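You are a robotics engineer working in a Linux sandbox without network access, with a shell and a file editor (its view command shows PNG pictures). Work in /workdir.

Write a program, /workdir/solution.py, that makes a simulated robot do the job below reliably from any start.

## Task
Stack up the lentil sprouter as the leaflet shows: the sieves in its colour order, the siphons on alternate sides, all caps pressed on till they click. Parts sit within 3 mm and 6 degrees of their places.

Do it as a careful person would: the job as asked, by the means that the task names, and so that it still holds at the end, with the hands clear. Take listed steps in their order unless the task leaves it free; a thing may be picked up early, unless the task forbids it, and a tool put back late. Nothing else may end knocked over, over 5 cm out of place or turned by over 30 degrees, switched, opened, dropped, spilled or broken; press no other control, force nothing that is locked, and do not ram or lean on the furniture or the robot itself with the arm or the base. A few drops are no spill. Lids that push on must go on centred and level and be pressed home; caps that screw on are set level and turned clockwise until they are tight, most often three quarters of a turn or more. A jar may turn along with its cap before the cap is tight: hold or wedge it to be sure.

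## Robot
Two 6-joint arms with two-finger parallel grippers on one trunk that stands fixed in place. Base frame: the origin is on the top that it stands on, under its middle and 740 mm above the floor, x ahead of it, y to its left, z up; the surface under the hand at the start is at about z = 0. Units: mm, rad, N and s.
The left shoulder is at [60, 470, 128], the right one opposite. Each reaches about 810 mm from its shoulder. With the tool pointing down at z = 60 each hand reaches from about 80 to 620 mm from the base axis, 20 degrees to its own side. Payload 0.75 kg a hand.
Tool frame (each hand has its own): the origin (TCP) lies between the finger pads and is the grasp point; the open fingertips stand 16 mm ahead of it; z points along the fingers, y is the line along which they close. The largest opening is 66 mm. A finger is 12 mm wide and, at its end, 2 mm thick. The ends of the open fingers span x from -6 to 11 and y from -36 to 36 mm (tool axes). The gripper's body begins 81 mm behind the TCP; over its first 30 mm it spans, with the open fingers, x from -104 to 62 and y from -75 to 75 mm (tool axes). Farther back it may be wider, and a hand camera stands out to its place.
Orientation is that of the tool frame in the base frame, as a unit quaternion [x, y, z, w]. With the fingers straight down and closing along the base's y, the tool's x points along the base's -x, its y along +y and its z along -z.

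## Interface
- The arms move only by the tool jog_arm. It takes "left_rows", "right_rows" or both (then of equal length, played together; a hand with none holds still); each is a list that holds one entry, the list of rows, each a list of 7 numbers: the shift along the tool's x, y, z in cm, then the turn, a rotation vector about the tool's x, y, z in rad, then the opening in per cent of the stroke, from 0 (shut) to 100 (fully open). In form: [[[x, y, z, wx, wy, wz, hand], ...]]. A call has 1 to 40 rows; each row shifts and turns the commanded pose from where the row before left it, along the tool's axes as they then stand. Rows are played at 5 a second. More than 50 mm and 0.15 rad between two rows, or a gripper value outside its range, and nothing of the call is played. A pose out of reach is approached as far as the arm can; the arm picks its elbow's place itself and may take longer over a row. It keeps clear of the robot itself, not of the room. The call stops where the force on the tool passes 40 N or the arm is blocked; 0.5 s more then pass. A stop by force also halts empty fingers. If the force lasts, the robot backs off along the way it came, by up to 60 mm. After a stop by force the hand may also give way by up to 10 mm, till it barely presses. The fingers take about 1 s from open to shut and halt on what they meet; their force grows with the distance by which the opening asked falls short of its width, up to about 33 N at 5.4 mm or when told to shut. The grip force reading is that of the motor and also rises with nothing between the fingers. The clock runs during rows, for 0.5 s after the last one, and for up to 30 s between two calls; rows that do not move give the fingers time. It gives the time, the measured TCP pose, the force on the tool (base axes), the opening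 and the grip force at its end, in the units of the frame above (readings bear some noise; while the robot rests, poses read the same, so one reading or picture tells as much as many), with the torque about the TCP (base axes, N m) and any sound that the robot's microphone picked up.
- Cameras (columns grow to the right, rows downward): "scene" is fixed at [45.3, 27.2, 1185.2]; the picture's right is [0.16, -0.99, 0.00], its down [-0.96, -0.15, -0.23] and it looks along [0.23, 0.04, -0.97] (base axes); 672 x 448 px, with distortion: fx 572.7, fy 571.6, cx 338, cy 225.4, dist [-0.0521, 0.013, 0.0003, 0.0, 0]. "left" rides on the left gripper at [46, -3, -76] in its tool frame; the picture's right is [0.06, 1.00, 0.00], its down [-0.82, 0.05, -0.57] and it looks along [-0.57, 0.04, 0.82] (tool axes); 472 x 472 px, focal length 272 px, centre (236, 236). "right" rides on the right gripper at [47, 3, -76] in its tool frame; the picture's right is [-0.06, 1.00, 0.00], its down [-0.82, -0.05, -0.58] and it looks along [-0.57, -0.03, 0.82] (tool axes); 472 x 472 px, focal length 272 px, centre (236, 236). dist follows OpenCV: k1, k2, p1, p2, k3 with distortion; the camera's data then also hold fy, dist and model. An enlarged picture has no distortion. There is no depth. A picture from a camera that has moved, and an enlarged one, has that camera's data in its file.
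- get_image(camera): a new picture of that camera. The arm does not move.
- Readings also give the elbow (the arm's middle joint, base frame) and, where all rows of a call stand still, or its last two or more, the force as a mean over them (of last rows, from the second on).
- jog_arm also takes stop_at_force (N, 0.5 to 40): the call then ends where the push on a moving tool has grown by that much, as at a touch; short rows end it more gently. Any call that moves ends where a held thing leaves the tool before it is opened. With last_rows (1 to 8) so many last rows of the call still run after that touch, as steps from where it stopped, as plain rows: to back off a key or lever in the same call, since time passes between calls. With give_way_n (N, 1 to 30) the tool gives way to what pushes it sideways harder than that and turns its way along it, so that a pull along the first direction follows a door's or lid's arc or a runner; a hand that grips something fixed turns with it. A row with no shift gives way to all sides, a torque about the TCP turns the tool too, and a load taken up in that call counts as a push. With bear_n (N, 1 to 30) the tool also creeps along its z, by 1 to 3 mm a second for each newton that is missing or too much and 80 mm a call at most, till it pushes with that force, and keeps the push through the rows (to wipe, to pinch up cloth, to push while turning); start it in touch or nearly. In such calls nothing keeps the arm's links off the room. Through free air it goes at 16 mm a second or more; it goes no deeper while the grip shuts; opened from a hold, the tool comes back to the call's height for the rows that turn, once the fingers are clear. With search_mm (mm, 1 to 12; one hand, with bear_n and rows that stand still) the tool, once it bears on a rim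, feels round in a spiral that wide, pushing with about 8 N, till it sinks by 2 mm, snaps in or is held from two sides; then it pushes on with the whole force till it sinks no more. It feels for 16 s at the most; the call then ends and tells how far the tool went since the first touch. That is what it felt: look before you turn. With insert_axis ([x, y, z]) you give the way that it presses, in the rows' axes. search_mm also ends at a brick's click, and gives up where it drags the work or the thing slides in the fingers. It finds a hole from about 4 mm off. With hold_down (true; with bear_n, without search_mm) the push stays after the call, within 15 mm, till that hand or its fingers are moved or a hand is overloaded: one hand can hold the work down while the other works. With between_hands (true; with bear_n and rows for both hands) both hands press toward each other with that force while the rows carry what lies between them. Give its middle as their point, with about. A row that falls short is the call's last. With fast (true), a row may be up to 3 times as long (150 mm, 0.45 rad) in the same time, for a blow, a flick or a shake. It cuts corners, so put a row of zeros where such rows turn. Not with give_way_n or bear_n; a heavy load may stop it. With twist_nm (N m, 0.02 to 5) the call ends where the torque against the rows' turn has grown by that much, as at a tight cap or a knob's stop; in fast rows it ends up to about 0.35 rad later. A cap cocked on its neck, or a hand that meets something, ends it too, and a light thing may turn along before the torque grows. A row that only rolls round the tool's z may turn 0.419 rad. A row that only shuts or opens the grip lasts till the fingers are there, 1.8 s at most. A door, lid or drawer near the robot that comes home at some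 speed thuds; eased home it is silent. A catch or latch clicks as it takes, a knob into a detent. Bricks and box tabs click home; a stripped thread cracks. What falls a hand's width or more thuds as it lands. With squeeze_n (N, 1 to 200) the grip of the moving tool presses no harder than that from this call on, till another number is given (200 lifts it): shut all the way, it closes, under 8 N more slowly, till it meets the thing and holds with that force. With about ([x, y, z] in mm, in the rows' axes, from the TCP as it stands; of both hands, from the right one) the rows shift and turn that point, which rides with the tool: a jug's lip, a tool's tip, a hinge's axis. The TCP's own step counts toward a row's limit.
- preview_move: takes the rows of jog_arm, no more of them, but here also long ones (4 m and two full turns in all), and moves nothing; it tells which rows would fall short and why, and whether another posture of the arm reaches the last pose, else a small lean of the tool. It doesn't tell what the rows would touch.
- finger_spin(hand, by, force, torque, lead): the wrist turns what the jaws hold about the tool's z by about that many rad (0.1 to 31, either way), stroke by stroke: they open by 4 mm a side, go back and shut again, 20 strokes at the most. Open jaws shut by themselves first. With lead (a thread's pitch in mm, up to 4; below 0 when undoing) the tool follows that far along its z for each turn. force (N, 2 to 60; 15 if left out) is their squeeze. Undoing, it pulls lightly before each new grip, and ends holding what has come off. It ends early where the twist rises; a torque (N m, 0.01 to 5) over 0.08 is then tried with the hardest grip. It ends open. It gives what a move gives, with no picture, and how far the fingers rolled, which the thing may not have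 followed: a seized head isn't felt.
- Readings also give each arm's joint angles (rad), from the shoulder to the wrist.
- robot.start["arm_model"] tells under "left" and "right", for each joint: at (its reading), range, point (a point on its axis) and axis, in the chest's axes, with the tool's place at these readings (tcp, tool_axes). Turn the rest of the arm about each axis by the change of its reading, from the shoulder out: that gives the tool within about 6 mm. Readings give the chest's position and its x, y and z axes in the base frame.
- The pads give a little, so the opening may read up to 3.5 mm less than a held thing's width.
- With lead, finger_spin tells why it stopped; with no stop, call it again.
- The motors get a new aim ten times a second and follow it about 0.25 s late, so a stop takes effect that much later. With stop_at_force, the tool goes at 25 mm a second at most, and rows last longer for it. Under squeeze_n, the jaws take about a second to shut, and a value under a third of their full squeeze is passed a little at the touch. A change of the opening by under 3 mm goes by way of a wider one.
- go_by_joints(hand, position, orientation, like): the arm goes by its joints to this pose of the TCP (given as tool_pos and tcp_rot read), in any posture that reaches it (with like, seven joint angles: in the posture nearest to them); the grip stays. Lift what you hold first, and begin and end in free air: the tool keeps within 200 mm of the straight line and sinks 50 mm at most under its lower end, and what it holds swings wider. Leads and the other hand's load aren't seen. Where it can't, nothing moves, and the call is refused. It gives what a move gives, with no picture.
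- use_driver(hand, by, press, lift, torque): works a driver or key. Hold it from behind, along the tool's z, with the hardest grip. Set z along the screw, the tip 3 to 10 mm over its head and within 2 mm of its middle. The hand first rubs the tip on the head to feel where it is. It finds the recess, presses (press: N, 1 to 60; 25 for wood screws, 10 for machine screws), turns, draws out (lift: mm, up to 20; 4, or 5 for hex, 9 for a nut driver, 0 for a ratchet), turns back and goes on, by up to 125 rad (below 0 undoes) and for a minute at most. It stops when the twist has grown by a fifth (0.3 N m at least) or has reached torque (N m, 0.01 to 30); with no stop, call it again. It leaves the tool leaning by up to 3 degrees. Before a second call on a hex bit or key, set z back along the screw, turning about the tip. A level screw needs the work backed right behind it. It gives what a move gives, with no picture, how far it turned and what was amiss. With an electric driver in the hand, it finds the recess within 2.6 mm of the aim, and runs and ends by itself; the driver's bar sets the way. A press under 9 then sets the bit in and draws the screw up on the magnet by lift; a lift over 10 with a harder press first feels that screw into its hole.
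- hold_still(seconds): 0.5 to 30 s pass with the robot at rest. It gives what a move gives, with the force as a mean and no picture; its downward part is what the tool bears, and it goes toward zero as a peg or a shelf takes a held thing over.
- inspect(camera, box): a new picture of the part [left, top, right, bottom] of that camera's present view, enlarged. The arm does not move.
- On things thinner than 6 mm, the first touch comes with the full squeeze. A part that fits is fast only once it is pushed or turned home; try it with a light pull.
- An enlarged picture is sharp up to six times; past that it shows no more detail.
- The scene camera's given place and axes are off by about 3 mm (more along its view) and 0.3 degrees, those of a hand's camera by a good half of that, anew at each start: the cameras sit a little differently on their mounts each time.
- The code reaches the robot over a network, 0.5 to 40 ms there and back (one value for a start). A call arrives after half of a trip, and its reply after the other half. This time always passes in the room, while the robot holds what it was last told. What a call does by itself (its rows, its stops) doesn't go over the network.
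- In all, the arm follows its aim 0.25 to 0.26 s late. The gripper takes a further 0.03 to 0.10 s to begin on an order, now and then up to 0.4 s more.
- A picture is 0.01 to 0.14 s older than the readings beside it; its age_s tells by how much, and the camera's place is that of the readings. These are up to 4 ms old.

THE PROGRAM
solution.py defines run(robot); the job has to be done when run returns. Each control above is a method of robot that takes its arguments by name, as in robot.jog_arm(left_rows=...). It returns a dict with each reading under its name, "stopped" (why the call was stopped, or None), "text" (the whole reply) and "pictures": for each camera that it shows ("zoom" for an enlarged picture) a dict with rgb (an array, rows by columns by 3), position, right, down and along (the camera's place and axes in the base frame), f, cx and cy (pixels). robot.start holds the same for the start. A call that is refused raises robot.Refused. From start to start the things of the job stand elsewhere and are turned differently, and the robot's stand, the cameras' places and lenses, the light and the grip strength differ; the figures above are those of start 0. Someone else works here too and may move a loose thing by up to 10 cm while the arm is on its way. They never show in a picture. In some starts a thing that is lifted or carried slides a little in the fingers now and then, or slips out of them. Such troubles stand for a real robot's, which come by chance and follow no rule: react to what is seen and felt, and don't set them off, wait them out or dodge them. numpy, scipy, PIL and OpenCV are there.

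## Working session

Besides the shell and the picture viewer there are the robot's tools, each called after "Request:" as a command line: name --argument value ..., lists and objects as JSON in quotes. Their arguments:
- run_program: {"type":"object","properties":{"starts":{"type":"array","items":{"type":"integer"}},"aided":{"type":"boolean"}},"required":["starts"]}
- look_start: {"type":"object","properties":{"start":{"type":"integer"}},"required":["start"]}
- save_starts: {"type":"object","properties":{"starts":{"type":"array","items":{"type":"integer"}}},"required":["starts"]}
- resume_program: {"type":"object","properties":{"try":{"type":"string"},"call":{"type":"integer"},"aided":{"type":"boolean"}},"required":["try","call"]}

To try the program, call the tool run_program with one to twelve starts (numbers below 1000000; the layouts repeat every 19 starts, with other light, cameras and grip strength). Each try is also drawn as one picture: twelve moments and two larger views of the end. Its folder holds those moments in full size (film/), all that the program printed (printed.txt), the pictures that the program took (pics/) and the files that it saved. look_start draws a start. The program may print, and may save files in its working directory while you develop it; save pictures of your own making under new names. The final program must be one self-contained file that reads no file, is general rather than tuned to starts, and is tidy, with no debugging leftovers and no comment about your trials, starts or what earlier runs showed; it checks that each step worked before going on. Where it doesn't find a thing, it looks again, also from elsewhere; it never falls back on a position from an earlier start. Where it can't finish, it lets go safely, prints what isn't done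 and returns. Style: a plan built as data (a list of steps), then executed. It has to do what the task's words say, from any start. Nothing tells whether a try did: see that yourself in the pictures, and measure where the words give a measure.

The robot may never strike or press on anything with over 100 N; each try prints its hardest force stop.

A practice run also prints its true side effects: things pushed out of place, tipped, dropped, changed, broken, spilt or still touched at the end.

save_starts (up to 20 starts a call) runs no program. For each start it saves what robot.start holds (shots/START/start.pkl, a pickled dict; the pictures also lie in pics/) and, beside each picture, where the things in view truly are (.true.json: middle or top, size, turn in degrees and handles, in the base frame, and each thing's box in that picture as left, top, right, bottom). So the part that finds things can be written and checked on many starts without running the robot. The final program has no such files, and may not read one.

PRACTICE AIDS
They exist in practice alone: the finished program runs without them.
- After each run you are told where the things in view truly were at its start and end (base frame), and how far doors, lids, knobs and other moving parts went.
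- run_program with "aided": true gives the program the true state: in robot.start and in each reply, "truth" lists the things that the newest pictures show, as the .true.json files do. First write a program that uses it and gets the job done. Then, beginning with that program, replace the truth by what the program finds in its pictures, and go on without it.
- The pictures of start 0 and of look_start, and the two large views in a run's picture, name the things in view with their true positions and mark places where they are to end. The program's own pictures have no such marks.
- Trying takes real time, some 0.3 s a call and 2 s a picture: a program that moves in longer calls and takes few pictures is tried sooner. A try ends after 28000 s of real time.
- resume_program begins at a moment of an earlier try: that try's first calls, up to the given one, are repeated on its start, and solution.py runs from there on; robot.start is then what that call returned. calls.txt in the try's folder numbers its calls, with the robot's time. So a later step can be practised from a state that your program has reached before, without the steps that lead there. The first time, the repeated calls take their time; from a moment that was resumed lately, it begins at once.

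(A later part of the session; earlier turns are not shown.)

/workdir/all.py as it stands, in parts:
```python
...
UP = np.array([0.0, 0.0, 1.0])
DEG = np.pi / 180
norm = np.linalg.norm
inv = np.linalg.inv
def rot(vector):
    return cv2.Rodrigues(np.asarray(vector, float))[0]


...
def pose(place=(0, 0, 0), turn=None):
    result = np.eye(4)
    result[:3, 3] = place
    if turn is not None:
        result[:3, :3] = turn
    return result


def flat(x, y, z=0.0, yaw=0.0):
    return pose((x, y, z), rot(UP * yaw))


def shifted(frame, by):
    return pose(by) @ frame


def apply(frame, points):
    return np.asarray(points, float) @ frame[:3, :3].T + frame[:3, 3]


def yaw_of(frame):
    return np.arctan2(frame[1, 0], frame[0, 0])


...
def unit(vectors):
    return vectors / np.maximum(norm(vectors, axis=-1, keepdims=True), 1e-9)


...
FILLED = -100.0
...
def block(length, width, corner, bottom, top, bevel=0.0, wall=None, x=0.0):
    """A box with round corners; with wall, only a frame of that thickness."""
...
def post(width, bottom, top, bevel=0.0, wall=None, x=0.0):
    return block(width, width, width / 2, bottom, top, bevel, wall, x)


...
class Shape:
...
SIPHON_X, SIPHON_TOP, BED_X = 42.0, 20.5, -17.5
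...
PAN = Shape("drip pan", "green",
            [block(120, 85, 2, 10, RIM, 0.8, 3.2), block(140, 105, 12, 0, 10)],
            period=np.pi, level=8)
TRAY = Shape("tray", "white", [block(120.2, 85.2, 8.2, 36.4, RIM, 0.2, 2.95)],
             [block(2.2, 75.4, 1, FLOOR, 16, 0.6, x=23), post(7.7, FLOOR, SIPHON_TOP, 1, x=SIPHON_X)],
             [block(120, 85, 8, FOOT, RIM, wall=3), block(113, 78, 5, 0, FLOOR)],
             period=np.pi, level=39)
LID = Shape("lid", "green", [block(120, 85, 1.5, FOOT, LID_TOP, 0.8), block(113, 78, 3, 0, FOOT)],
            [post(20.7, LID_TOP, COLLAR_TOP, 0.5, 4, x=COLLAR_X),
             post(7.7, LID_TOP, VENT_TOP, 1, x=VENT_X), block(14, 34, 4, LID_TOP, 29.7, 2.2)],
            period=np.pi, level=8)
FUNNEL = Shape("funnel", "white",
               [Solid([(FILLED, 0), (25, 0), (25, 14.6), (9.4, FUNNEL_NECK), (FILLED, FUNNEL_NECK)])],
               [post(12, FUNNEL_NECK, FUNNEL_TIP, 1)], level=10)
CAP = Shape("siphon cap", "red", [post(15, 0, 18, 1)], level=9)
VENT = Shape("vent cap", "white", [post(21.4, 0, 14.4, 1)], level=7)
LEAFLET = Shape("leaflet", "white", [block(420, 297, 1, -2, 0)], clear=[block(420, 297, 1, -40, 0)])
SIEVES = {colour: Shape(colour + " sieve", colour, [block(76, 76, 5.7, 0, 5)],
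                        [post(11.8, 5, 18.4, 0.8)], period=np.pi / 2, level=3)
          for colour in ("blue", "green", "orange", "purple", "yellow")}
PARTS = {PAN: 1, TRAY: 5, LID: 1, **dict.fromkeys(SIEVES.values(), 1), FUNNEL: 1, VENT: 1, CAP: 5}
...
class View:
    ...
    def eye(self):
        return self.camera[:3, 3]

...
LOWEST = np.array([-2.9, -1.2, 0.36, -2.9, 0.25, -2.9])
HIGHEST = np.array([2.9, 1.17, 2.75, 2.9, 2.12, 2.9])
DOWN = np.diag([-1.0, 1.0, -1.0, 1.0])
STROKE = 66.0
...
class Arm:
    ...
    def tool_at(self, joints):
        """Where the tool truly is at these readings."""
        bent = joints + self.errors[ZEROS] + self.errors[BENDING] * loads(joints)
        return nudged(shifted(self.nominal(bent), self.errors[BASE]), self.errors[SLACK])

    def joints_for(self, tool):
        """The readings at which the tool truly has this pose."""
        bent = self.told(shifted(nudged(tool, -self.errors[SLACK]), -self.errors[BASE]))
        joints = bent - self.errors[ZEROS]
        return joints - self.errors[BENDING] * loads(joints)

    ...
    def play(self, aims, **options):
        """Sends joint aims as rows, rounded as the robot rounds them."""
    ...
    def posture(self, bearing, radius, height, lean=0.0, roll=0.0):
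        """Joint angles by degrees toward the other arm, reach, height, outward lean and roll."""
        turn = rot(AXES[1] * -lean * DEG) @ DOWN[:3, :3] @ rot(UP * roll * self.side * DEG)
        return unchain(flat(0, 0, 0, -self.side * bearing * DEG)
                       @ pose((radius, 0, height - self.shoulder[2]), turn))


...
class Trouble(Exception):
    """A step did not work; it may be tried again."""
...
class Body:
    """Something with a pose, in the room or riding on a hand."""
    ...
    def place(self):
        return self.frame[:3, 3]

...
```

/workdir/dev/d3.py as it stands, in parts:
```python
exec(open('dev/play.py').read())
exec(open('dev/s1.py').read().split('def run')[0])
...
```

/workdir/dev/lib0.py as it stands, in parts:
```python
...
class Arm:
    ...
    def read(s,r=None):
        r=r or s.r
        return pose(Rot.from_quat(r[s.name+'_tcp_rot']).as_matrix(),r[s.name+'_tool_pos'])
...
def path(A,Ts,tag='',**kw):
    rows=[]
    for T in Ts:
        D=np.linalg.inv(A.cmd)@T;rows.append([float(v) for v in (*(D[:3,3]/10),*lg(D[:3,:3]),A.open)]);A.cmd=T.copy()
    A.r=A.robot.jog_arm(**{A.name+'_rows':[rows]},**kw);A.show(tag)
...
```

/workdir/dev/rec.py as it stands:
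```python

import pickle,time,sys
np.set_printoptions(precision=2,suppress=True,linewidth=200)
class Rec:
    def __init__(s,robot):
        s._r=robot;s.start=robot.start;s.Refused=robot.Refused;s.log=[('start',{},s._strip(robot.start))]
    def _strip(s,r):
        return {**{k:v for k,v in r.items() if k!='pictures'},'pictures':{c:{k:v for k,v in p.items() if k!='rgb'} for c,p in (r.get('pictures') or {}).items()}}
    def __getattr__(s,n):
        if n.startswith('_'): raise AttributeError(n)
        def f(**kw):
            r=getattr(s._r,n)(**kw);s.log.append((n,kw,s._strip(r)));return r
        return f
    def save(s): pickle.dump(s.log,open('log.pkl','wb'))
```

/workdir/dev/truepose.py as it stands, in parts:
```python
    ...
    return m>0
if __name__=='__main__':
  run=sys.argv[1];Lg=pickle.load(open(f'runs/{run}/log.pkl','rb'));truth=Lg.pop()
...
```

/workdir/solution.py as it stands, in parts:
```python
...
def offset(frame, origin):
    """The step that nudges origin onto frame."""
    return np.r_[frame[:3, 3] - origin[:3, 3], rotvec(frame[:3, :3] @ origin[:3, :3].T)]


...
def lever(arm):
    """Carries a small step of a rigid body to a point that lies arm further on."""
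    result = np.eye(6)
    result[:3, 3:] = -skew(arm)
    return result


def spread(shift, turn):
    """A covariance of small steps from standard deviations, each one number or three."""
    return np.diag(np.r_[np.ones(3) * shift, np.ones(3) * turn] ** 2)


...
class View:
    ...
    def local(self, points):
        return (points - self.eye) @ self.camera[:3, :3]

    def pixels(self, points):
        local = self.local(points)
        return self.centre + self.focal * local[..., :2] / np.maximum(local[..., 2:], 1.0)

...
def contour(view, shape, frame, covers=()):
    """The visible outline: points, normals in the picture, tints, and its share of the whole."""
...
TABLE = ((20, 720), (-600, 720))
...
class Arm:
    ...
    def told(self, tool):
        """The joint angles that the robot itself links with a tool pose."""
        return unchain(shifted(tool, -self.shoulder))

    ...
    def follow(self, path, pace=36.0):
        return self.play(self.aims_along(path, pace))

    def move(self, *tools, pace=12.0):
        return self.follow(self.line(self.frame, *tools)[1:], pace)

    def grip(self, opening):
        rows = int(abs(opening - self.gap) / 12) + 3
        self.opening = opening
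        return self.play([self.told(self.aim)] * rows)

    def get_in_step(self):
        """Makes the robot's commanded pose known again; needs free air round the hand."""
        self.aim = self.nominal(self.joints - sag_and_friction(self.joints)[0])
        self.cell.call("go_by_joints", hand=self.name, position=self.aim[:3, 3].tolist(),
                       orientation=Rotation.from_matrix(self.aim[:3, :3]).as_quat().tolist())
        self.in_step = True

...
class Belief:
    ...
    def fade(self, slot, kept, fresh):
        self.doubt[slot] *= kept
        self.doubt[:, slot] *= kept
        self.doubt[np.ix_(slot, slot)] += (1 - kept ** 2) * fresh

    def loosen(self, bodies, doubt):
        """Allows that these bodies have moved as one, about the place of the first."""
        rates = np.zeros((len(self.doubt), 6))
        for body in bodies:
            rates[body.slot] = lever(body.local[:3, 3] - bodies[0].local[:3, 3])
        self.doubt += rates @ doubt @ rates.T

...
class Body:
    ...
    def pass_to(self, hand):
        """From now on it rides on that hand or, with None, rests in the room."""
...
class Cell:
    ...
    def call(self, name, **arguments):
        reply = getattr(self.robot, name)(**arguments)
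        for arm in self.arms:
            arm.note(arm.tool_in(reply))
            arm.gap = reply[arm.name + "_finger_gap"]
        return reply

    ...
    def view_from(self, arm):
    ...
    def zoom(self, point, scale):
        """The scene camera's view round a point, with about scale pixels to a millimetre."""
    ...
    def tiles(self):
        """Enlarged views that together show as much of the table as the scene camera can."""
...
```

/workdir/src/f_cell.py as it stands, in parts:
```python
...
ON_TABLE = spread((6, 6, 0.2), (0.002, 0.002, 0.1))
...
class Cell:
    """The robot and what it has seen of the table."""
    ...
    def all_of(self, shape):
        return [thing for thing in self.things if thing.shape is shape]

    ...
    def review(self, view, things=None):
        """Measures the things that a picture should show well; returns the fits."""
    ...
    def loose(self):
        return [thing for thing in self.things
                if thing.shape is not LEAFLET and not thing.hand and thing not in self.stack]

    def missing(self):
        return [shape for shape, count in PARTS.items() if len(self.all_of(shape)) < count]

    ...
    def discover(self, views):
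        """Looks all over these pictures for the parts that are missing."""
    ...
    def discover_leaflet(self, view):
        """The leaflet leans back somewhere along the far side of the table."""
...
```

View /workdir/view/c.png

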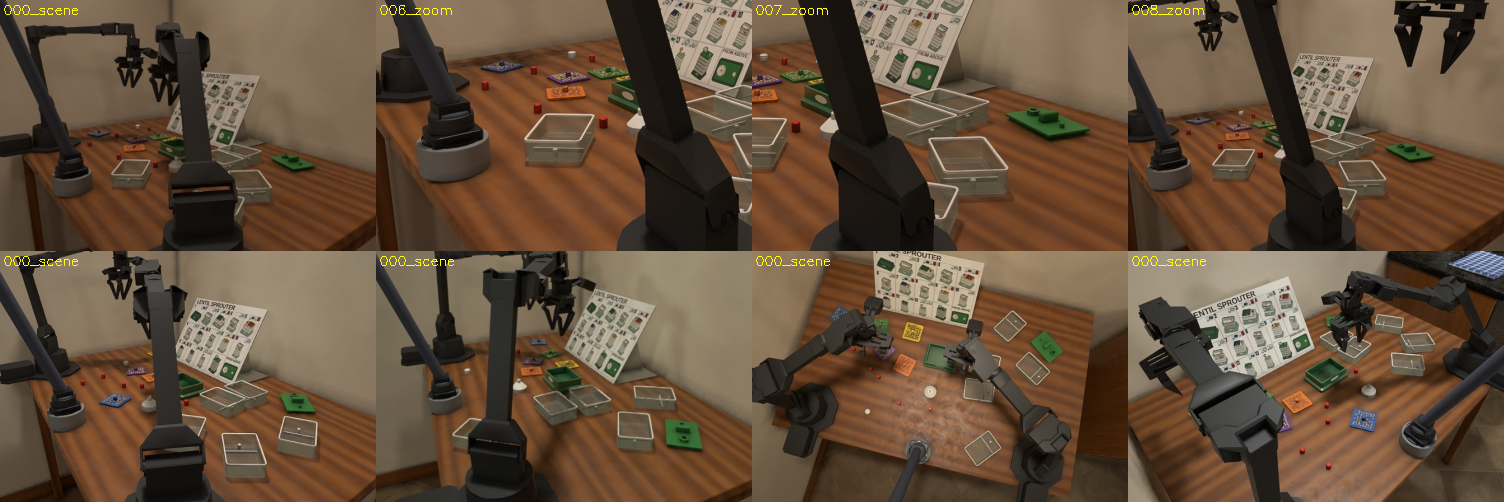

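```bash
cd /workdir && cat > src/g_plan.py <<'E'
# ---------------------------------------------------------------- grasps and ways

FIXTURES = [(Shape("fixture", "white", [solid]), flat(*place)) for solid, place in (
    (block(900, 1500, 1, -100, 0), (330, 50)),
    (post(110, 0, 90), (0, 0)), (post(70, 0, 900), (-5, 0)),
    (post(220, 0, 110), (60, 470)), (post(220, 0, 110), (60, -470)))]
PAD = np.array([2.5, 0.0, 9.0])
LEANS = np.arange(-48, 49, 8) * DEG


class Obstacles:
    """What an arm must keep clear of."""

    def __init__(self, arm, without=(), extra=()):
        bodies = [*FIXTURES, *extra, *[(thing.shape, thing.frame) for thing in arm.cell.things
                                       if thing.hand is not arm and thing not in without]]
        self.hulls = np.vstack([shape.hull for shape, _ in bodies]).T[..., None]
        self.backs = np.array([inv(frame) for shape, frame in bodies for _ in shape.hull])
        self.arm = arm

    def room(self, balls):
        """The free distance round each ball."""
        x, y, z = (self.backs[:, :3, :3] @ balls[:, :3].T + self.backs[:, :3, 3:]).transpose(1, 0, 2)
        centre, _, long, wide, inner, bottom, outer, top = self.hulls
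        dx, dy = abs(x - centre) - long, abs(y) - wide
        radius = np.hypot(np.maximum(dx, 0), np.maximum(dy, 0)) + np.minimum(np.maximum(dx, dy), 0)
        aside = np.maximum(radius - outer, np.where(inner > FILLED, inner - radius, FILLED))
        above = np.maximum(z - top, bottom - z)
        apart = np.hypot(np.maximum(aside, 0), np.maximum(above, 0))
        return (apart + np.minimum(np.maximum(aside, above), 0)).min(0) - balls[:, 3]

    def cost(self, tool, gap, rise):
        """How awkward it is to come down by rise onto a tool pose; infinite if impossible."""
        ends = np.array([self.arm.joints_for(shifted(tool, UP * up)) for up in (0, rise)])
        slack = np.minimum(ends - LOWEST, HIGHEST - ends).min(0)
        if slack.min() < 0 or np.ptp(ends, axis=0).max() > 1.2:
            return np.inf
        balls = np.vstack([self.arm.balls(joints, gap) for joints in ends])
        spare = (self.room(balls) / (1.5 + 0.25 * balls[:, 3])).min()
        if spare < 1:
            return np.inf
        return 3 / spare ** 2 + 3 * np.exp(-slack / (0.1, 0.1, 0.25, 0.1, 0.1, 0.1)).sum() \
            + 0.05 * ends[0, 5] ** 2


@dataclass(eq=False)
class Grasp:
    tool: np.ndarray        # in the thing's frame
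    width: float
    family: tuple           # grasps of one family differ only by a symmetry of the thing
    cost: float

    @property
    def opening(self):
        return min(self.width + 17, STROKE)


@cache
def grasps(shape, from_below=False):
    round_about = np.arange(0, 360, 20)
    if shape is TRAY:
        holds = [((x, y, 30), 3, [turn + half], cost) for side in (1, -1) for half in (0, 180)
                 for x, y, turn, cost in ((0, side * 41.1, 0, 0), (25, side * 41.1, 0, 0.8),
                                          (-25, side * 41.1, 0, 0.8), (side * 58.6, 0, 90, 0.5))]
    elif shape is LID:
        holds = [((0, 0, 22), 14, [turn], 0) for turn in (90, 270)]
        holds += [((0, 0, 22), 34, [turn], 1.5) for turn in (0, 180)]
    elif shape is FUNNEL:
        holds = [((0, 0, 6), 50, round_about, 0) if from_below else ((0, 0, 39), 12, round_about, 0)]
    elif shape in (CAP, VENT):
        holds = [((0, 0, 13 if shape is CAP else 11.5), 2 * shape.girth, round_about, 0)]
    else:
        holds = [((0, 0, 15), 12, [turn, turn + 180], 0) for turn in range(0, 180, 20)]
    upright = np.eye(4) if from_below else DOWN
    return [Grasp(flat(*point, turn * DEG) @ upright @ pose(turn=rot((0, -lean, 0))) @ pose(-PAD),
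                  width, (index, lean), cost + ((lean + 4 * DEG) / (26 * DEG)) ** 2)
            for index, (point, width, turns, cost) in enumerate(holds)
            for turn in turns for lean in LEANS]


@dataclass
class Route:
    cost: float = np.inf
    arm: Arm = None
    taking: Grasp = None
    putting: Grasp = None


LIFT = 65.0


def best_of_families(obstacles, frame, options, rise, spare):
    """For each family its cheapest grasp of a thing at frame, the fingers open by spare."""
    best = {}
    for grasp in options:
        cost = obstacles.cost(frame @ grasp.tool, min(grasp.width + spare, STROKE), rise)
        if cost < best.get(grasp.family, [np.inf])[0]:
            best[grasp.family] = cost, grasp
    return best


def best_route(cell, thing, source, target, rise):
    """The arm and the grasps that best take a thing from one pose to another."""
    routes = [Route()]
    for arm in cell.arms:
        obstacles = Obstacles(arm, [thing])
        puts = best_of_families(obstacles, target, grasps(thing.shape), rise, 7)
        takes = best_of_families(obstacles, source,
                                 [g for g in grasps(thing.shape) if g.family in puts], LIFT, 17)
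        routes += [Route(grasp.cost + cost + puts[family][0], arm, grasp, puts[family][1])
                   for family, (cost, grasp) in takes.items()]
    return min(routes, key=lambda route: route.cost)


def free_spots(cell, thing):
    """Free places on the table that both arms reach, the handiest first."""
    spots = np.array(list(itertools.product(range(120, 420, 20), range(-200, 201, 20), [100], [0])), float)
    room = np.full(len(spots), 60.0)
    for shape, frame in FIXTURES[1:] + [(t.shape, t.frame) for t in cell.things if t is not thing]:
        apart = norm(spots[:, None, :2] - apply(frame, shape.skin)[:, :2], axis=2).min(1)
        room = np.minimum(room, apart - norm(thing.shape.skin[:, :2], axis=1).max())
        room[norm(spots[:, :2] - frame[:2, 3], axis=1) < shape.girth] = 0
    reach = np.max([norm(spots[:, :2] - arm.shoulder[:2], axis=1) for arm in cell.arms], axis=0)
    from_stack = norm(spots[:, :2] - cell.stack[0].place[:2], axis=1)
    chosen = []
    for index in np.argsort(reach - 2 * room - np.minimum(from_stack, 200)):
        if room[index] > 10 and all(norm(spots[index, :2] - spot) > 50 for spot in chosen):
            chosen.append(spots[index, :2])
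    return chosen


def way_to(arm, goal):
    """Joint waypoints that bring an arm and its load to goal, clear of everything."""
    obstacles, other = Obstacles(arm), next(a for a in arm.cell.arms if a is not arm)
    fence = other.balls(other.joints, other.gap)
    load = apply(arm.load.local, arm.load.shape.skin) if arm.load else np.zeros((0, 3))

    def room(joints):
        balls = np.vstack([arm.balls(joints, max(arm.gap, arm.opening)),
                           np.c_[apply(arm.tool_at(joints), load), np.zeros(len(load))]])
        apart = norm(balls[:, None, :3] - fence[:, :3], axis=2) - balls[:, 3:] - fence[:, 3]
        return min(obstacles.room(balls).min(), apart.min())

    ends = [(joints, arm.tool_at(joints), room(joints)) for joints in (arm.joints, goal)]

    def clear(a, b):
        return all(room(joints) > min(22, *[spare - 3 + 40 * abs(joints - end).max()
                                            for end, _, spare in ends])
                   for joints in np.linspace(a, b, int((abs(b - a) * (25, 25, 25, 12, 12, 7)).max()) + 2))

    def beside(joints, tool):
        inward = unit((arm.shoulder - tool[:3, 3]) * (1, 1, 0))
        vias = [arm.joints_for(shifted(tool, inward * back + UP * up))
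                for back in (0, 50, 120, 220) for up in (0, 40, 100, 170, 240)]
        return [via for via in vias if (via > LOWEST - 0.04).all() and (via < HIGHEST + 0.04).all()
                and abs(via - joints).max() < 2]

    ways = [[arm.joints, a, b, goal] for a in beside(*ends[0][:2]) for b in beside(*ends[1][:2])]
    ways.sort(key=lambda way: norm(np.diff(way, axis=0) * (2, 2, 2, 1, 1, 0.3), axis=1).sum())
    known = cache(lambda a, b: clear(np.array(a), np.array(b)))
    for way in ways:
        if all(known(tuple(way[k]), tuple(way[k + 1])) for k in (0, 2, 1)):
            return way[1:]
    raise Trouble(f"there is no clear way for the {arm.name} arm")


E
cat > dev/p1.py <<'E'
exec(open('dev/play.py').read())
NAMES={s.name:s for s in [*PARTS,LEAFLET]}
def layouts():
    L={}
    for f in 'ab':
        for r,(T,e) in pickle.load(open(f'dev/lay{f}.pkl','rb')).items():
            if len(T)==20: L.setdefault(int(r[9:])%19,[(NAMES[n],F) for n,F,m,_ in T])
    for k in range(19):
        if k in L: continue
        th=max((json.load(open(f'shots/{s}/pics/000_scene.true.json'))['things'] for s in(k,k+19)),key=len)
        L[k]=[(next(s for n,s in NAMES.items() if n in t['name'].replace(' seed','')),flat(*t['centre'][:2],0,t['yaw']*DEG)) for t in th]+[L[0][0]]
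    return L
def make(k,L):
    class R: start=pickle.load(open(f'shots/{k}/start.pkl','rb'))
    cell=Cell(R)
    cell.things=[Body(cell.belief,F,ON_TABLE,shape=s) for s,F in L[k]];cell.stack=cell.all_of(PAN)
    for a in cell.arms: a.joints=a.posture(0,260,300)
    return cell
if __name__=='__main__':
  L=layouts()
  for k in range(int(sys.argv[1]),19,2):
    cell=make(k,L);pan=cell.stack[0];base=pan.frame
    if np.sin(yaw_of(base))>0: base=base@flat(0,0,0,np.pi)
    steps=[]
    for i,c in enumerate(['green','orange','blue','yellow','purple']):
        T=base@flat(0,0,33*(i+1),np.pi*i);steps+=[(TRAY,T,30),(SIEVES[c],T@flat(BED_X,0,9),52),(CAP,T@flat(42,0,9),52)]
    T=base@flat(0,0,198);steps+=[(LID,T,30),(VENT,T@flat(39,0,11),35)];o=[];t0=time.time()
    for shape,T,rise in steps:
        c=[t for t in cell.loose() if t.shape is shape]
        if not c: continue
        t=min(c,key=lambda t:norm(t.place-pan.place));r=best_route(cell,t,t.frame,T,rise)
        o.append(shape.name[0]+('%s%d/%.0f'%(r.arm.name[0].upper(),r.taking.family[1]/DEG,r.cost) if r.arm else '--'))
        t.local=T;cell.stack.append(t)
    print(k,pan.place[:2].round(),round(time.time()-t0),' '.join(o),flush=True)
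E
export OMP_NUM_THREADS=1 OPENBLAS_NUM_THREADS=1; (python3 dev/p1.py 0 & python3 dev/p1.py 1; wait) 2>&1 | sort -n | tail -30
```

```text
0 [391.  72.] 5 t-- g-- s-- t-- o-- s-- t-- b-- s-- t-- y-- s-- t-- p-- s-- l-- v--
1 [355.  26.] 5 t-- g-- s-- t-- o-- s-- t-- b-- s-- t-- y-- s-- t-- p-- s-- l-- v--
2 [394.  -3.] 5 t-- g-- s-- t-- o-- s-- t-- b-- s-- t-- y-- s-- t-- p-- s-- l-- v--
3 [393.  70.] 4 t-- g-- s-- t-- o-- s-- t-- b-- s-- t-- y-- t-- p-- l--
4 [393.  70.] 4 t-- g-- s-- t-- o-- s-- t-- b-- s-- t-- y-- t-- p-- l--
5 [397.   1.] 5 t-- g-- s-- t-- o-- s-- t-- b-- s-- t-- y-- s-- t-- p-- s-- l-- v--
6 [401.  77.] 4 t-- g-- s-- t-- o-- s-- t-- b-- s-- t-- y-- s-- t-- p-- s-- l-- v--
7 [393.  -1.] 5 t-- g-- s-- t-- o-- s-- t-- b-- s-- t-- y-- t-- p-- l--
8 [393.  70.] 4 t-- g-- s-- t-- o-- s-- t-- b-- s-- t-- y-- t-- p-- l--
9 [370.  30.] 4 t-- g-- s-- t-- o-- s-- t-- b-- s-- t-- y-- t-- p-- l--
10 [393.  70.] 4 t-- g-- s-- t-- o-- s-- t-- b-- s-- t-- y-- t-- p-- l--
11 [392.   1.] 5 t-- g-- s-- t-- o-- s-- t-- b-- s-- t-- y-- s-- t-- p-- s-- l-- v--
12 [396.  67.] 5 t-- g-- s-- t-- o-- s-- t-- b-- s-- t-- y-- s-- t-- p-- s-- l-- v--
13 [390.   5.] 4 t-- g-- s-- t-- o-- s-- t-- b-- s-- t-- y-- s-- t-- p-- s-- l-- v--
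14 [394.  -4.] 4 t-- g-- s-- t-- o-- s-- t-- b-- s-- t-- y-- s-- t-- p-- s-- l-- v--
15 [395.  69.] 4 t-- g-- s-- t-- o-- s-- t-- b-- s-- t-- y-- s-- t-- p-- s-- l-- v--
16 [392.   1.] 4 t-- g-- s-- t-- o-- s-- t-- b-- s-- t-- y-- s-- t-- p-- s-- l-- v--
17 [393.  -1.] 3 t-- g-- s-- t-- o-- s-- t-- b-- s-- t-- y-- t-- p-- l--
18 [393.  -1.] 3 t-- g-- s-- t-- o-- s-- t-- b-- s-- t-- y-- t-- p-- l--
```

```bash
cd /workdir && sed -i 's/post(220, 0, 110)/post(220, 0, 40)/g' src/g_plan.py; export OMP_NUM_THREADS=1 OPENBLAS_NUM_THREADS=1; (python3 dev/p1.py 0 & python3 dev/p1.py 1; wait) 2>&1 | sort -n | tail -30
```

```text
0 [391.  72.] 7 tL24/2 gL0/1 sL-8/1 t-- oL8/1 sL-8/1 tL0/1 bL-8/1 sL-16/2 tR-32/2 yL16/1 sL-8/3 t-- pL-16/1 sL-24/2 lR40/7 vL-24/3
1 [355.  26.] 7 tR8/1 gL0/1 sL-16/1 tR-16/1 oL8/1 sL-8/1 tR16/1 bL8/1 sL-16/2 tR-16/2 yL16/1 sL0/3 tR-24/3 pL-16/2 sL-24/4 lR-32/4 vL-32/3
2 [394.  -3.] 6 tR8/1 gL8/1 sR0/2 tL0/2 oL16/2 sR-24/2 tR-16/1 bL-16/2 sR0/3 tR-16/2 yL24/2 sR32/4 tR-24/2 pL-24/3 sL-32/5 lR-32/4 vL-40/5
3 [393.  70.] 5 tR-24/2 gL0/1 sL-16/2 tR-24/2 oL8/1 sL-8/2 tR-24/2 bL-8/1 sL-16/2 tR-32/2 yL-16/2 tR-32/3 pL-16/2 lR-40/6
4 [393.  70.] 5 tR-24/2 gL0/1 sL16/2 t-- oL-8/1 sL-8/1 tL-24/3 bL8/1 sL-16/2 tR-32/2 yL16/1 tR-32/3 pL-16/3 lR-40/6
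5 [397.   1.] 6 tR0/1 gL8/1 sR0/2 tR-16/1 oL-16/2 sR-24/2 tR16/1 bL-16/2 sL-24/3 tR-16/2 yL24/2 s-- tR-24/2 pL-24/2 sL-32/5 lR-32/5 vL-40/5
6 [401.  77.] 6 tR24/2 gL0/1 sL-16/1 tR-24/2 oL8/1 sL-8/1 tR-24/3 bL0/1 sL-16/2 tR-32/3 yL16/1 sL-8/2 tR-40/3 pL-16/1 sL-24/2 l-- vL-24/3
7 [393.  -1.] 4 tR8/1 gL8/1 sL-24/2 tR-8/1 oL16/2 sR-24/2 tR16/1 bL-16/2 sL-24/3 tR-16/3 yL24/2 tR-24/2 pL-24/3 lR-40/3
8 [393.  70.] 5 tR-24/2 gL0/1 sL-16/1 tR-24/2 oL-8/1 sL-8/1 tR-24/2 bL-16/2 sL-16/2 tR-32/2 yL16/1 tR-32/3 pL-16/1 lR-40/6
9 [370.  30.] 5 tR8/1 gL0/1 sL16/2 tR0/4 oL8/1 sL-8/1 tL24/2 bL-8/1 sL-24/3 tR-16/2 yL16/2 tR-24/3 pL-16/2 lR-40/5
10 [393.  70.] 4 tR-24/2 gL0/1 sL-16/2 tR-40/4 oL-8/1 sL-8/1 tL16/1 bL-8/1 sL-16/2 tR-32/4 yL8/1 tR-40/4 pL-16/3 lR-40/6
11 [392.   1.] 5 tR8/1 gL8/1 sL-24/2 tR-24/2 oL-16/2 sL0/3 tR-16/1 bL-16/2 sL-24/3 tR-16/2 yL24/2 s-- tR-24/2 pL-24/2 sL-32/5 lR-40/3 vL-40/5
12 [396.  67.] 6 tR-24/2 gL0/1 sL-8/2 t-- oL-8/1 sL-8/1 tL8/1 bL-16/2 sL-16/2 tR-32/2 yL16/1 sL-8/4 tR-40/5 pL-16/1 sL-24/2 lR-40/6 vL-24/3
13 [390.   5.] 5 tR8/1 gL8/1 sR0/2 tR-8/1 oL16/2 sL0/2 tR-8/2 bL-16/1 sL-24/3 tR-16/1 yL24/2 s-- tR-32/4 pL-24/2 sL-32/4 lR-24/5 vL-32/4
14 [394.  -4.] 5 tR8/1 gL8/1 sR0/2 tR-16/2 oL16/2 sL0/3 tR8/2 bL16/2 sL-24/3 tR8/4 yL24/3 s-- tR-24/2 pL-24/3 sL-32/5 lR-40/3 vL-40/5
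15 [395.  69.] 6 tR-24/2 gL0/1 sL-16/1 t-- oL-8/1 sL-8/1 tL24/3 bL-8/1 sL-16/2 tR-32/2 yL16/1 sL-8/4 tL-40/4 pL-16/2 sL-24/3 lR-40/6 v--
16 [392.   1.] 5 tR8/1 gL8/1 sL-16/2 tR-16/2 oL-16/2 sL0/3 tR-16/2 bL-16/2 sL-24/3 tR-16/1 yL24/2 s-- tR-32/3 pL-24/2 sL-32/4 lR32/5 vL-40/5
17 [393.  -1.] 4 tR8/1 gL8/1 sL-24/2 tR-16/2 oR-16/1 sL0/2 tR-16/2 bL-16/2 sL-24/3 tR-16/2 yL24/3 tR-24/3 pL-24/3 l--
18 [393.  -1.] 4 tR8/1 gL-16/2 sR0/2 tR-24/2 oL16/2 sL0/3 tR8/2 bL16/2 sL-24/3 tR-24/2 yL24/2 tR16/3 pL-24/2 lR-32/4
```

```bash
cd /workdir && cat > src/h_skills.py <<'E'
# ---------------------------------------------------------------- skills

HOME = (0, 260, 300)
FIRST_LOOKS = ((40, 400, 250, 0, 0), (55, 500, 280, 20, 0), (60, 380, 200, 0, 90), (20, 430, 230, 10, -70))
SEARCH = [(bearing, radius, 270, (radius - 400) / 9)
          for radius, bearings in ((230, (10, 75)), (320, (85, 45, 0)), (410, (0, 40, 75)),
                                   (490, (68, 35, 0)), (570, (5, 30, 60)))
          for bearing in bearings]


def travel(arm, joints):
    if not arm.in_step:
        arm.get_in_step()
    arm.follow(way_to(arm, joints))


def go_home(arm):
    if abs(arm.joints - arm.posture(*HOME)).max() > 0.1:
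        travel(arm, arm.posture(*HOME))


def make_room_for(arm):
    for other in arm.cell.arms:
        if other is not arm:
            go_home(other)


def look_round_from(arm, posture):
    make_room_for(arm)
    arm.opening = STROKE
    if Obstacles(arm).room(arm.balls(arm.posture(*posture), STROKE)).min() > 30:
        travel(arm, arm.posture(*posture))
        view = arm.cell.view_from(arm)
        arm.cell.review(view)
        arm.cell.discover([view])


def survey(cell):
    for arm in cell.arms:
        go_home(arm)
    cell.discover_leaflet(cell.zoom(np.array([TABLE[0][1] - 100, 100, 130]), 0.7))
    cell.discover(list(cell.tiles()))
    for arm, posture in itertools.product(cell.arms, FIRST_LOOKS):
        look_round_from(arm, posture)
    for arm, posture in itertools.product(cell.arms[::-1], SEARCH):
        if cell.missing():
            look_round_from(arm, posture)


def settle(arm, tool, within, tries=4):
    """Steers the pads to within (sideways, upright) millimetres of a pose."""
    for _ in range(tries):
        arm.move(tool, pace=8)
        miss = apply(tool, PAD) - apply(arm.frame, PAD)
        trace("settle", miss)
        if norm(miss[:2]) < within[0] and abs(miss[2]) < within[1]:
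            return True
    return False


def attach(arm, thing, grasp):
    """The shut pads have centred the thing and squared it up."""
    thing.pass_to(arm)
    closing, axis = np.array([0.0, 1.0, 0.0]), thing.local[:3, 2]
    across = (thing.local @ grasp.tool)[:3, 1] if thing.shape in (TRAY, LID) else closing - axis * axis[1]
    point = apply(thing.local @ grasp.tool, PAD)
    thing.local = pose(point * (1, 0, 1), rot(np.cross(across, closing))) @ shifted(thing.local, -point)
    spin = lever(thing.local[:3, 3] - PAD)
    arm.cell.belief.fade(thing.slot, 0, spin @ spread((0.7, 0.3, 0.7), DEG) @ spin.T)
    arm.load = thing


def take(arm, thing, grasp):
    cell = arm.cell

    def over(height):
        return shifted(thing.frame @ grasp.tool, UP * height)

    make_room_for(arm)
    arm.opening = min(grasp.opening + 15, STROKE)
    travel(arm, arm.joints_for(over(LIFT)))
    cell.belief.loosen([thing], spread((1, 1, 0), (0, 0, DEG * bool(thing.shape.period))))
    view = cell.view_from(arm)
    show("hover", view, cell.review(view, [thing]))
    arm.opening = grasp.opening
    arm.move(over(24))
    view = cell.view_from(arm)
    show("near", view, cell.review(view, [thing]))
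    settle(arm, over(0), (1.5, 2))
    arm.grip(0)
    trace("gap", arm.gap)
    attach(arm, thing, grasp)
    arm.move(shifted(arm.frame, UP * LIFT), pace=16)
    view = cell.view_from(arm)
    show("held", view, cell.review(view, [thing]))


def put(arm, thing, grasp, base, seat, entry):
    cell = arm.cell

    def over(height):
        return shifted(base.frame @ seat @ inv(thing.local), UP * height)

    def look():
        for view in (cell.view_from(arm), cell.zoom(thing.place, 2.2)):
            show("put", view, cell.review(view, [thing, base]))
        trace("off", offset(thing.frame, base.frame @ seat) / (1, 1, 1, DEG, DEG, DEG))

    travel(arm, arm.joints_for(over(entry + 22)))
    look()
    arm.move(over(entry + 7))
    look()
    settle(arm, over(entry + 3), (0.7, 2.5))
    if thing.shape in (CAP, VENT):
        arm.move(over(entry - 2), pace=3)
        look()
        reply = arm.play([arm.told(arm.aim)] * 5, bear_n=15, search_mm=4,
                         insert_axis=(-arm.frame[2, :3]).tolist())
        trace("press", reply["text"])
    else:
        arm.move(over(-1), pace=3)
    cell.belief.loosen(cell.stack, spread((1, 1, 0), (0, 0, DEG)))
    cell.belief.loosen([thing], spread(1.5, 2 * DEG))
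    look()
    arm.grip(grasp.width + 7)
    thing.pass_to(None)
    arm.load = None
    cell.stack.append(thing)
    arm.move(shifted(arm.frame, UP * (entry + 25)))
    cell.belief.loosen([thing], spread((1.5, 1.5, 3), 3 * DEG))
    look()


E
cat >> dev/rec.py <<'E'
import builtins,io,os
SHAPES={s.name:s for s in [*PARTS,LEAFLET]}
REC=[None]
def trace(*a): print(f'[{len(REC[0].log)-1+REC[0].first}]' if REC[0] else '',*a,file=TR,flush=True)
TR=open('trace.txt','w') if not os.path.exists('src') else sys.stdout
def show(tag,view,fits):
    trace(tag,'H' if view.lens.hand else 'S',*['%s %.2f/%.2f'%(t.shape.name[:5],f.support,f.share) for t,f in fits.items()])
    im=cv2.resize(view.rgb[...,::-1].astype(np.uint8),None,fx=2,fy=2,interpolation=cv2.INTER_CUBIC)
    for (t,f),col in zip(fits.items(),[(255,0,255),(255,255,0),(0,255,255)]*9):
        for u in view.pixels(contour(view,t.shape,t.frame)[0]): cv2.circle(im,tuple(np.round(((u+.5)*2-.5)*16).astype(int)),16,col,-1,cv2.LINE_AA,4)
    if REC[0]: cv2.imwrite('v%04d_%s_%s.jpg'%(len(REC[0].log)-1+REC[0].first,view.lens.hand.name[0] if view.lens.hand else 'S',tag),im)
class Pk(pickle.Pickler):
    def persistent_id(s,o):
        if isinstance(o,Shape): return o.name
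        if isinstance(o,Rec): return 'robot'
        if isinstance(o,type) and o.__name__ in globals() and globals()[o.__name__] is o and o.__module__==Rec.__module__: return 'class '+o.__name__
class Un(pickle.Unpickler):
    def persistent_load(s,n): return REC[0] if n=='robot' else globals()[n[6:]] if n.startswith('class ') else SHAPES[n]
def checkpoint(cell,state):
    a=cell.arms[0]
    if REC[0].log[-1][0]!='jog_arm': cell.call('hold_still',seconds=.5)
    Pk(open('ck%d.pkl'%(len(REC[0].log)-1+REC[0].first),'wb')).dump((cell,state));trace('CHECKPOINT',state)
def begin(robot):
    robot=REC[0]=Rec(robot);robot.first=0
    if RESUME:
        robot.first=RESUME[1];return Un(open('/workdir/runs/%s/ck%d.pkl'%RESUME,'rb')).load()
    return Cell(robot),None
E
cat > dev/s2.py <<'E'
def run(robot):
    cell,k0=begin(robot)
    try:
        if k0 is None:
            survey(cell);k0=0;pan=cell.all_of(PAN)[0];cell.stack=[pan]
            if np.sin(yaw_of(pan.frame))>0: pan.local=pan.local@flat(0,0,0,np.pi)
        steps=[]
        for i,c in enumerate(['green','orange']):
            steps+=[(TRAY,flat(0,0,33,np.pi*(i>0)),7),(SIEVES[c],flat(BED_X,0,9),31),(CAP,flat(42,0,9),12)]
        for k,(shape,seat,entry) in list(enumerate(steps))[k0:4]:
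            checkpoint(cell,k)
            base=[t for t in cell.stack if t.shape in(PAN,TRAY,LID)][-1]
            t=min((t for t in cell.loose() if t.shape is shape),key=lambda t:norm(t.place-base.place))
            r=best_route(cell,t,t.frame,base.frame@seat,52 if shape is not TRAY else 30);trace(shape.name,r.cost,r.arm.name,r.taking.family)
            take(r.arm,t,r.taking)
            seat=seat@r.putting.tool@inv(r.taking.tool)
            if shape is CAP: travel(r.arm,r.arm.joints_for(shifted(base.frame@seat@inv(t.local),UP*52)))
            put(r.arm,t,r.taking,base,seat,entry)
    finally: REC[0].save()
E
cat > dev/mk.sh <<'E'
#!/bin/bash
# mk.sh main.py [run call]
cd /workdir; { cat src/*.py; if [ -n "$2" ]; then echo "RESUME=('$2',$3)"; else echo "RESUME=None"; fi; cat dev/rec.py $1; } > solution.py; python3 -c "import solution"
E
chmod +x dev/mk.sh; dev/mk.sh dev/s2.py
```

```text
(no output)
```

Request:
run_program --starts '[0,5,11,16,32]' --aided true

```text
start 0: the program crashed; ended at 188 s after 118 calls; force stops 0; side effects: none; picture: runs/015_start0/film.png
truly, at the start (base frame, mm): 
truly, at the end (base frame, mm): 
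Traceback (most recent call last):
  File "solution.py", line 1357, in run
    r=best_route(cell,t,t.frame,base.frame@seat,52 if shape is not TRAY else 30);trace(shape.name,r.cost,r.arm.name,r.taking.family)
                                                                                                         ^^^^^^^^^^
AttributeError: 'NoneType' object has no attribute 'name'

start 5: the program crashed; ended at 202 s after 124 calls; force stops 0; side effects: sprout tray is still touched; picture: runs/015_start5/film.png
truly, at the start (base frame, mm): 
truly, at the end (base frame, mm): 
Traceback (most recent call last):
  File "solution.py", line 1361, in run
    put(r.arm,t,r.taking,base,seat,entry)
    ~~~^^^^^^^^^^^^^^^^^^^^^^^^^^^^^^^^^^
  File "solution.py", line 1277, in put
    travel(arm, arm.joints_for(over(entry + 22)))
    ~~~~~~^^^^^^^^^^^^^^^^^^^^^^^^^^^^^^^^^^^^^^^
  File "solution.py", line 1182, in travel
    arm.follow(way_to(arm, joints))
    ~~~~~~~~~~^^^^^^^^^^^^^^^^^^^^^
  File "solution.py", line 698, in follow
    return self.play(self.aims_along(path, pace))
           ~~~~~~~~~^^^^^^^^^^^^^^^^^^^^^^^^^^^^^
  File "solution.py", line 690, in play
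    reply = self.cell.call("jog_arm", **{self.name + "_rows": [rows]}, **options)
  File "solution.py", line 857, in call
    reply = getattr(self.robot, name)(**arguments)
  File "solution.py", line 1314, in f
    r=getattr(s._r,n)(**kw);s.log.append((n,kw,s._strip(r)));return r
Refused: row 32 steps farther than a row can; nothing moved

start 11: the program crashed; ended at 215 s after 125 calls; force stops 0; side effects: sprout tray is still touched; picture: runs/015_start11/film.png
truly, at the start (base frame, mm): 
truly, at the end (base frame, mm): 
Traceback (most recent call last):
  File "solution.py", line 1361, in run
    put(r.arm,t,r.taking,base,seat,entry)
    ~~~^^^^^^^^^^^^^^^^^^^^^^^^^^^^^^^^^^
  File "solution.py", line 1277, in put
    travel(arm, arm.joints_for(over(entry + 22)))
    ~~~~~~^^^^^^^^^^^^^^^^^^^^^^^^^^^^^^^^^^^^^^^
  File "solution.py", line 1182, in travel
    arm.follow(way_to(arm, joints))
    ~~~~~~~~~~^^^^^^^^^^^^^^^^^^^^^
  File "solution.py", line 698, in follow
    return self.play(self.aims_along(path, pace))
           ~~~~~~~~~^^^^^^^^^^^^^^^^^^^^^^^^^^^^^
  File "solution.py", line 690, in play
    reply = self.cell.call("jog_arm", **{self.name + "_rows": [rows]}, **options)
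  File "solution.py", line 857, in call
    reply = getattr(self.robot, name)(**arguments)
  File "solution.py", line 1314, in f
    r=getattr(s._r,n)(**kw);s.log.append((n,kw,s._strip(r)));return r
Refused: row 33 steps farther than a row can; nothing moved

start 16: the program crashed; ended at 258 s after 154 calls; force stops 0; side effects: sprout tray is still touched; picture: runs/015_start16/film.png
truly, at the start (base frame, mm): 
truly, at the end (base frame, mm): 
Traceback (most recent call last):
  File "solution.py", line 1361, in run
    put(r.arm,t,r.taking,base,seat,entry)
    ~~~^^^^^^^^^^^^^^^^^^^^^^^^^^^^^^^^^^
  File "solution.py", line 1277, in put
    travel(arm, arm.joints_for(over(entry + 22)))
    ~~~~~~^^^^^^^^^^^^^^^^^^^^^^^^^^^^^^^^^^^^^^^
  File "solution.py", line 1182, in travel
    arm.follow(way_to(arm, joints))
    ~~~~~~~~~~^^^^^^^^^^^^^^^^^^^^^
  File "solution.py", line 698, in follow
    return self.play(self.aims_along(path, pace))
           ~~~~~~~~~^^^^^^^^^^^^^^^^^^^^^^^^^^^^^
  File "solution.py", line 690, in play
    reply = self.cell.call("jog_arm", **{self.name + "_rows": [rows]}, **options)
  File "solution.py", line 857, in call
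    reply = getattr(self.robot, name)(**arguments)
  File "solution.py", line 1314, in f
    r=getattr(s._r,n)(**kw);s.log.append((n,kw,s._strip(r)));return r
Refused: row 29 steps farther than a row can; nothing moved

start 32: the program ran to its end; ended at 233 s after 133 calls; force stops 0; side effects: none; picture: runs/015_start32/film.png
truly, at the start (base frame, mm): 
truly, at the end (base frame, mm):
```

```bash
cd /workdir; cut -c1-420 runs/015_start32/trace.txt | tr -s ' ' | tr '\n' '|'; for s in 0 5 11 16; do echo; echo $s; grep -B1 -E "CHECK" runs/015_start$s/trace.txt | grep off | tr -s ' '; grep -i -E "click|sound|felt|search" runs/015_start$s/trace.txt | cut -c1-250; done
```

```text
[33] CHECKPOINT 0|[33] tray 1.2015021333618527 right (12, np.float64(0.13962634015954636))|[35] hover H tray 0.92/0.65|[37] near H tray 0.00/0.00|[38] settle [ 0.58 -0.37 -0.36]|[39] gap 0.0|[41] held H tray 0.00/0.00|[44] put H tray 0.80/0.29 drip 1.00/0.19|[44] put S tray 0.00/0.00 drip 0.61/0.22|[44] off [ 0.42 -2.88 25.78 -0.66 -1.57 -0.38]|[47] put H tray 0.72/0.29 drip 1.00/0.19|[47] put S tray 0.00/0.00 drip 0.60/0.22|[47] off [-0.06 1.6 13.82 0.07 0.09 0.17]|[48] settle [-0.74 0.35 -0.13]|[49] settle [-0.51 0.46 0.08]|[52] put H tray 0.56/0.29 drip 1.00/0.19|[52] put S tray 0.46/0.14 drip 0.68/0.22|[52] off [-2.24 1.47 0.59 -0.33 -3.78 -0.08]|[56] put H tray 0.31/0.49 drip 0.88/0.35|[56] put S tray 0.47/0.17 drip 0.53/0.22|[56] off [-2.82 1.48 0.02 -0.27 -3.7 -0.11]|[57] CHECKPOINT 1|[57] green sieve 1.0142353846607823 left (1, np.float64(0.13962634015954636))|[60] hover H green 1.00/1.00|[63] near H green 0.98/0.80|[64] settle [0.6 0.5 0.46]|[65] gap 10.5|[67] held H green 0.89/0.55|[70] put H tray 0.43/0.20 green 0.90/0.55|[70] put S tray 0.60/0.61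 green 0.81/0.22|[70] off [ 0.79 1.77 50.1 -4.94 4.86 -1.91]|[73] put H tray 0.46/0.19 green 0.91/0.55|[73] put S tray 0.66/0.40 green 0.85/0.13|[73] off [-1.17 0.77 37.74 -0.64 0.63 -0.21]|[74] settle [-0.36 0.13 0.78]|[77] put H tray 0.33/0.34 green 1.00/0.31|[77] put S tray 0.67/0.30 green 0.00/0.00|[77] off [-1.4 -0.63 1.87 -1.82 -1.63 -1.16]|[81] put H tray 0.00/0.00 green 0.76/0.66|[81] put S tray 0.64/0.45 green 0.38/0.10|[81] off [ 2.15 0.01 4.22 -3.49 -3.08 -2.07]|[82] CHECKPOINT 2|[82] siphon cap 1.1928708233636265 right (0, np.float64(-0.13962634015954636))|[85] hover H sipho 1.00/1.00|[87] near H sipho 1.00/1.00|[88] settle [ 0.5 -0.73 0.05]|[89] gap 14.0|[91] held H sipho 0.96/0.41|[95] put H tray 0.00/0.00 sipho 1.00/0.41|[95] put S tray 0.64/0.16|[95] off [ 0.63 -0.15 33.29 -0.12 -0.04 -0.03]|[98] put H tray 0.00/0.00 sipho 1.00/0.39|[98] put S tray 0.63/0.15|[98] off [ 0.02 0.26 16.69 0.11 0.47 -0.2 ]|[99] settle [-0.37 0.51 0.39]|[102] put H tray 0.00/0.00 sipho 1.00/0.39|[102] put S tray 0.56/0.14|[102] off [ 0.72 0.13 10.77 0.18 -0.11 -0.02]|[103] press time: 196.1|left_tool_pos: [317.1, 469.6, 301.3]|left_tcp_rot: [0.0, 1.0, 0.002, 0.003]|left_force: [1.6, -0.1, -0.5]|left_mean force: [2.63, -0.08, 0.56]|left_ft_torque: [-0.03, -0.04, -0.01]|left_finger_gap: 18.5|left_grip_force: 0.1|left_joint angles: [0.003, -0.314, 0.0, 1.651, -0.003, 1.799, 0.003]|left_elbow: [23.9, 469.5, 433.2]|right_tool_pos: [391.9, -44.7, 28.5]|right_tcp_rot: [0.708, -0.7, 0.092, -0.017]|right_force: [-8.5, -14.6, 7.7]|right_mean force: [1.65, 3.78, 10.95]|right_ft_torque: [0.17, -0.02, 0.05]|right_finger_gap: 13.7|right_grip_force: 20.0|right_joint angles: [0.977, 0.757, 0.0, 1.086, -0.195, 1.304, -0.553]|right_elbow: [196.9, -262.2, 303.6]|right joints allow a turn about the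 tool's z of: [3.491, -2.443]|the right tool went since the first touch: [1.2, -1.0, -4.5]|chest position: [-0.1, -0.2, 128.1]|chest axes: [[1.0, 0.0, 0.0001], [0.0, 1.0, 0.0], [-0.0001, 0.0, 1.0]]|[105] put H tray 0.20/0.13 sipho 0.00/0.00|[105] put S tray 0.62/0.18|[105] off [ 4.03 0.43 -27.9 1.11 -2.23 -0.37]|[109] put H tray 0.00/0.00 sipho 0.98/0.65|[109] put S tray 0.54/0.13|[109] off [ 5.77 3.11 -22.94 5.25 -5.72 0.11]|[110] CHECKPOINT 3|[110] tray 1.0912906299507497 right (0, np.float64(0.0))|[113] hover H tray 0.85/0.72|[115] near H tray 0.85/0.38|[116] settle [-0.41 -0.43 -0.15]|[117] gap 2.3|[119] held H tray 0.83/0.10|[122] put H tray 0.25/0.47 tray 0.63/0.10|[122] put S tray 1.00/0.24 tray 0.56/0.14|[122] off [ 0.8 -0.67 27.43 -0.61 -1.23 -0.38]|[125] put H tray 0.57/0.38 tray 0.58/0.10|[125] put S tray 1.00/0.22 tray 0.61/0.14|[125] off [-0.63 0.15 13.4 -0.47 -0.66 -0.13]|[126] settle [-0.08 0.55 0.98]|[129] put H tray 0.50/0.40 tray 0.64/0.11|[129] put S tray 0.99/0.21 tray 0.86/0.10|[129] off [ 2.2 -0.87 -3.01 -0.27 -0.54 0.49]|[133] put H tray 0.44/0.51 tray 0.53/0.25|[133] put S tray 0.60/0.17 tray 0.49/0.07|[133] off [-0.05 -1.14 -3.26 -2.83 -6.56 2.34]|
0
[61] off [ 0.6 -4.08 -2.93 -0.53 -2.94 -0.58]
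[87] off [ 0.46 -1.28 -1.69 0.12 0.89 -0.06]
[117] off [ -0.15 1.91 -10.65 0.53 1.19 0.23]

5
[55] off [-0.52 -0.86 0.87 -0.23 1.94 -0.02]
[85] off [-0.84 1.26 -2.1 -0.56 -1.53 0.01]
[113] off [ 0.37 1.48 -6.33 -0.05 -1.07 -0. ]

11
[56] off [ 0.12 -0.62 -2.02 0.6 0.47 -0.39]
[83] off [-0.74 -2.29 -1.98 -0.3 0.44 0.12]
[113] off [ 0.97 0.58 -3.98 2.27 0.29 -0.33]

16
[85] off [ -7.98 10.15 -12.23 0.4 -0.57 0.18]
[111] off [ 5.22 -2.16 12.15 0.37 -1.3 0.56]
[142] off [ 0.5 -1.61 -20.17 -1.94 -1.34 -0.47]
```

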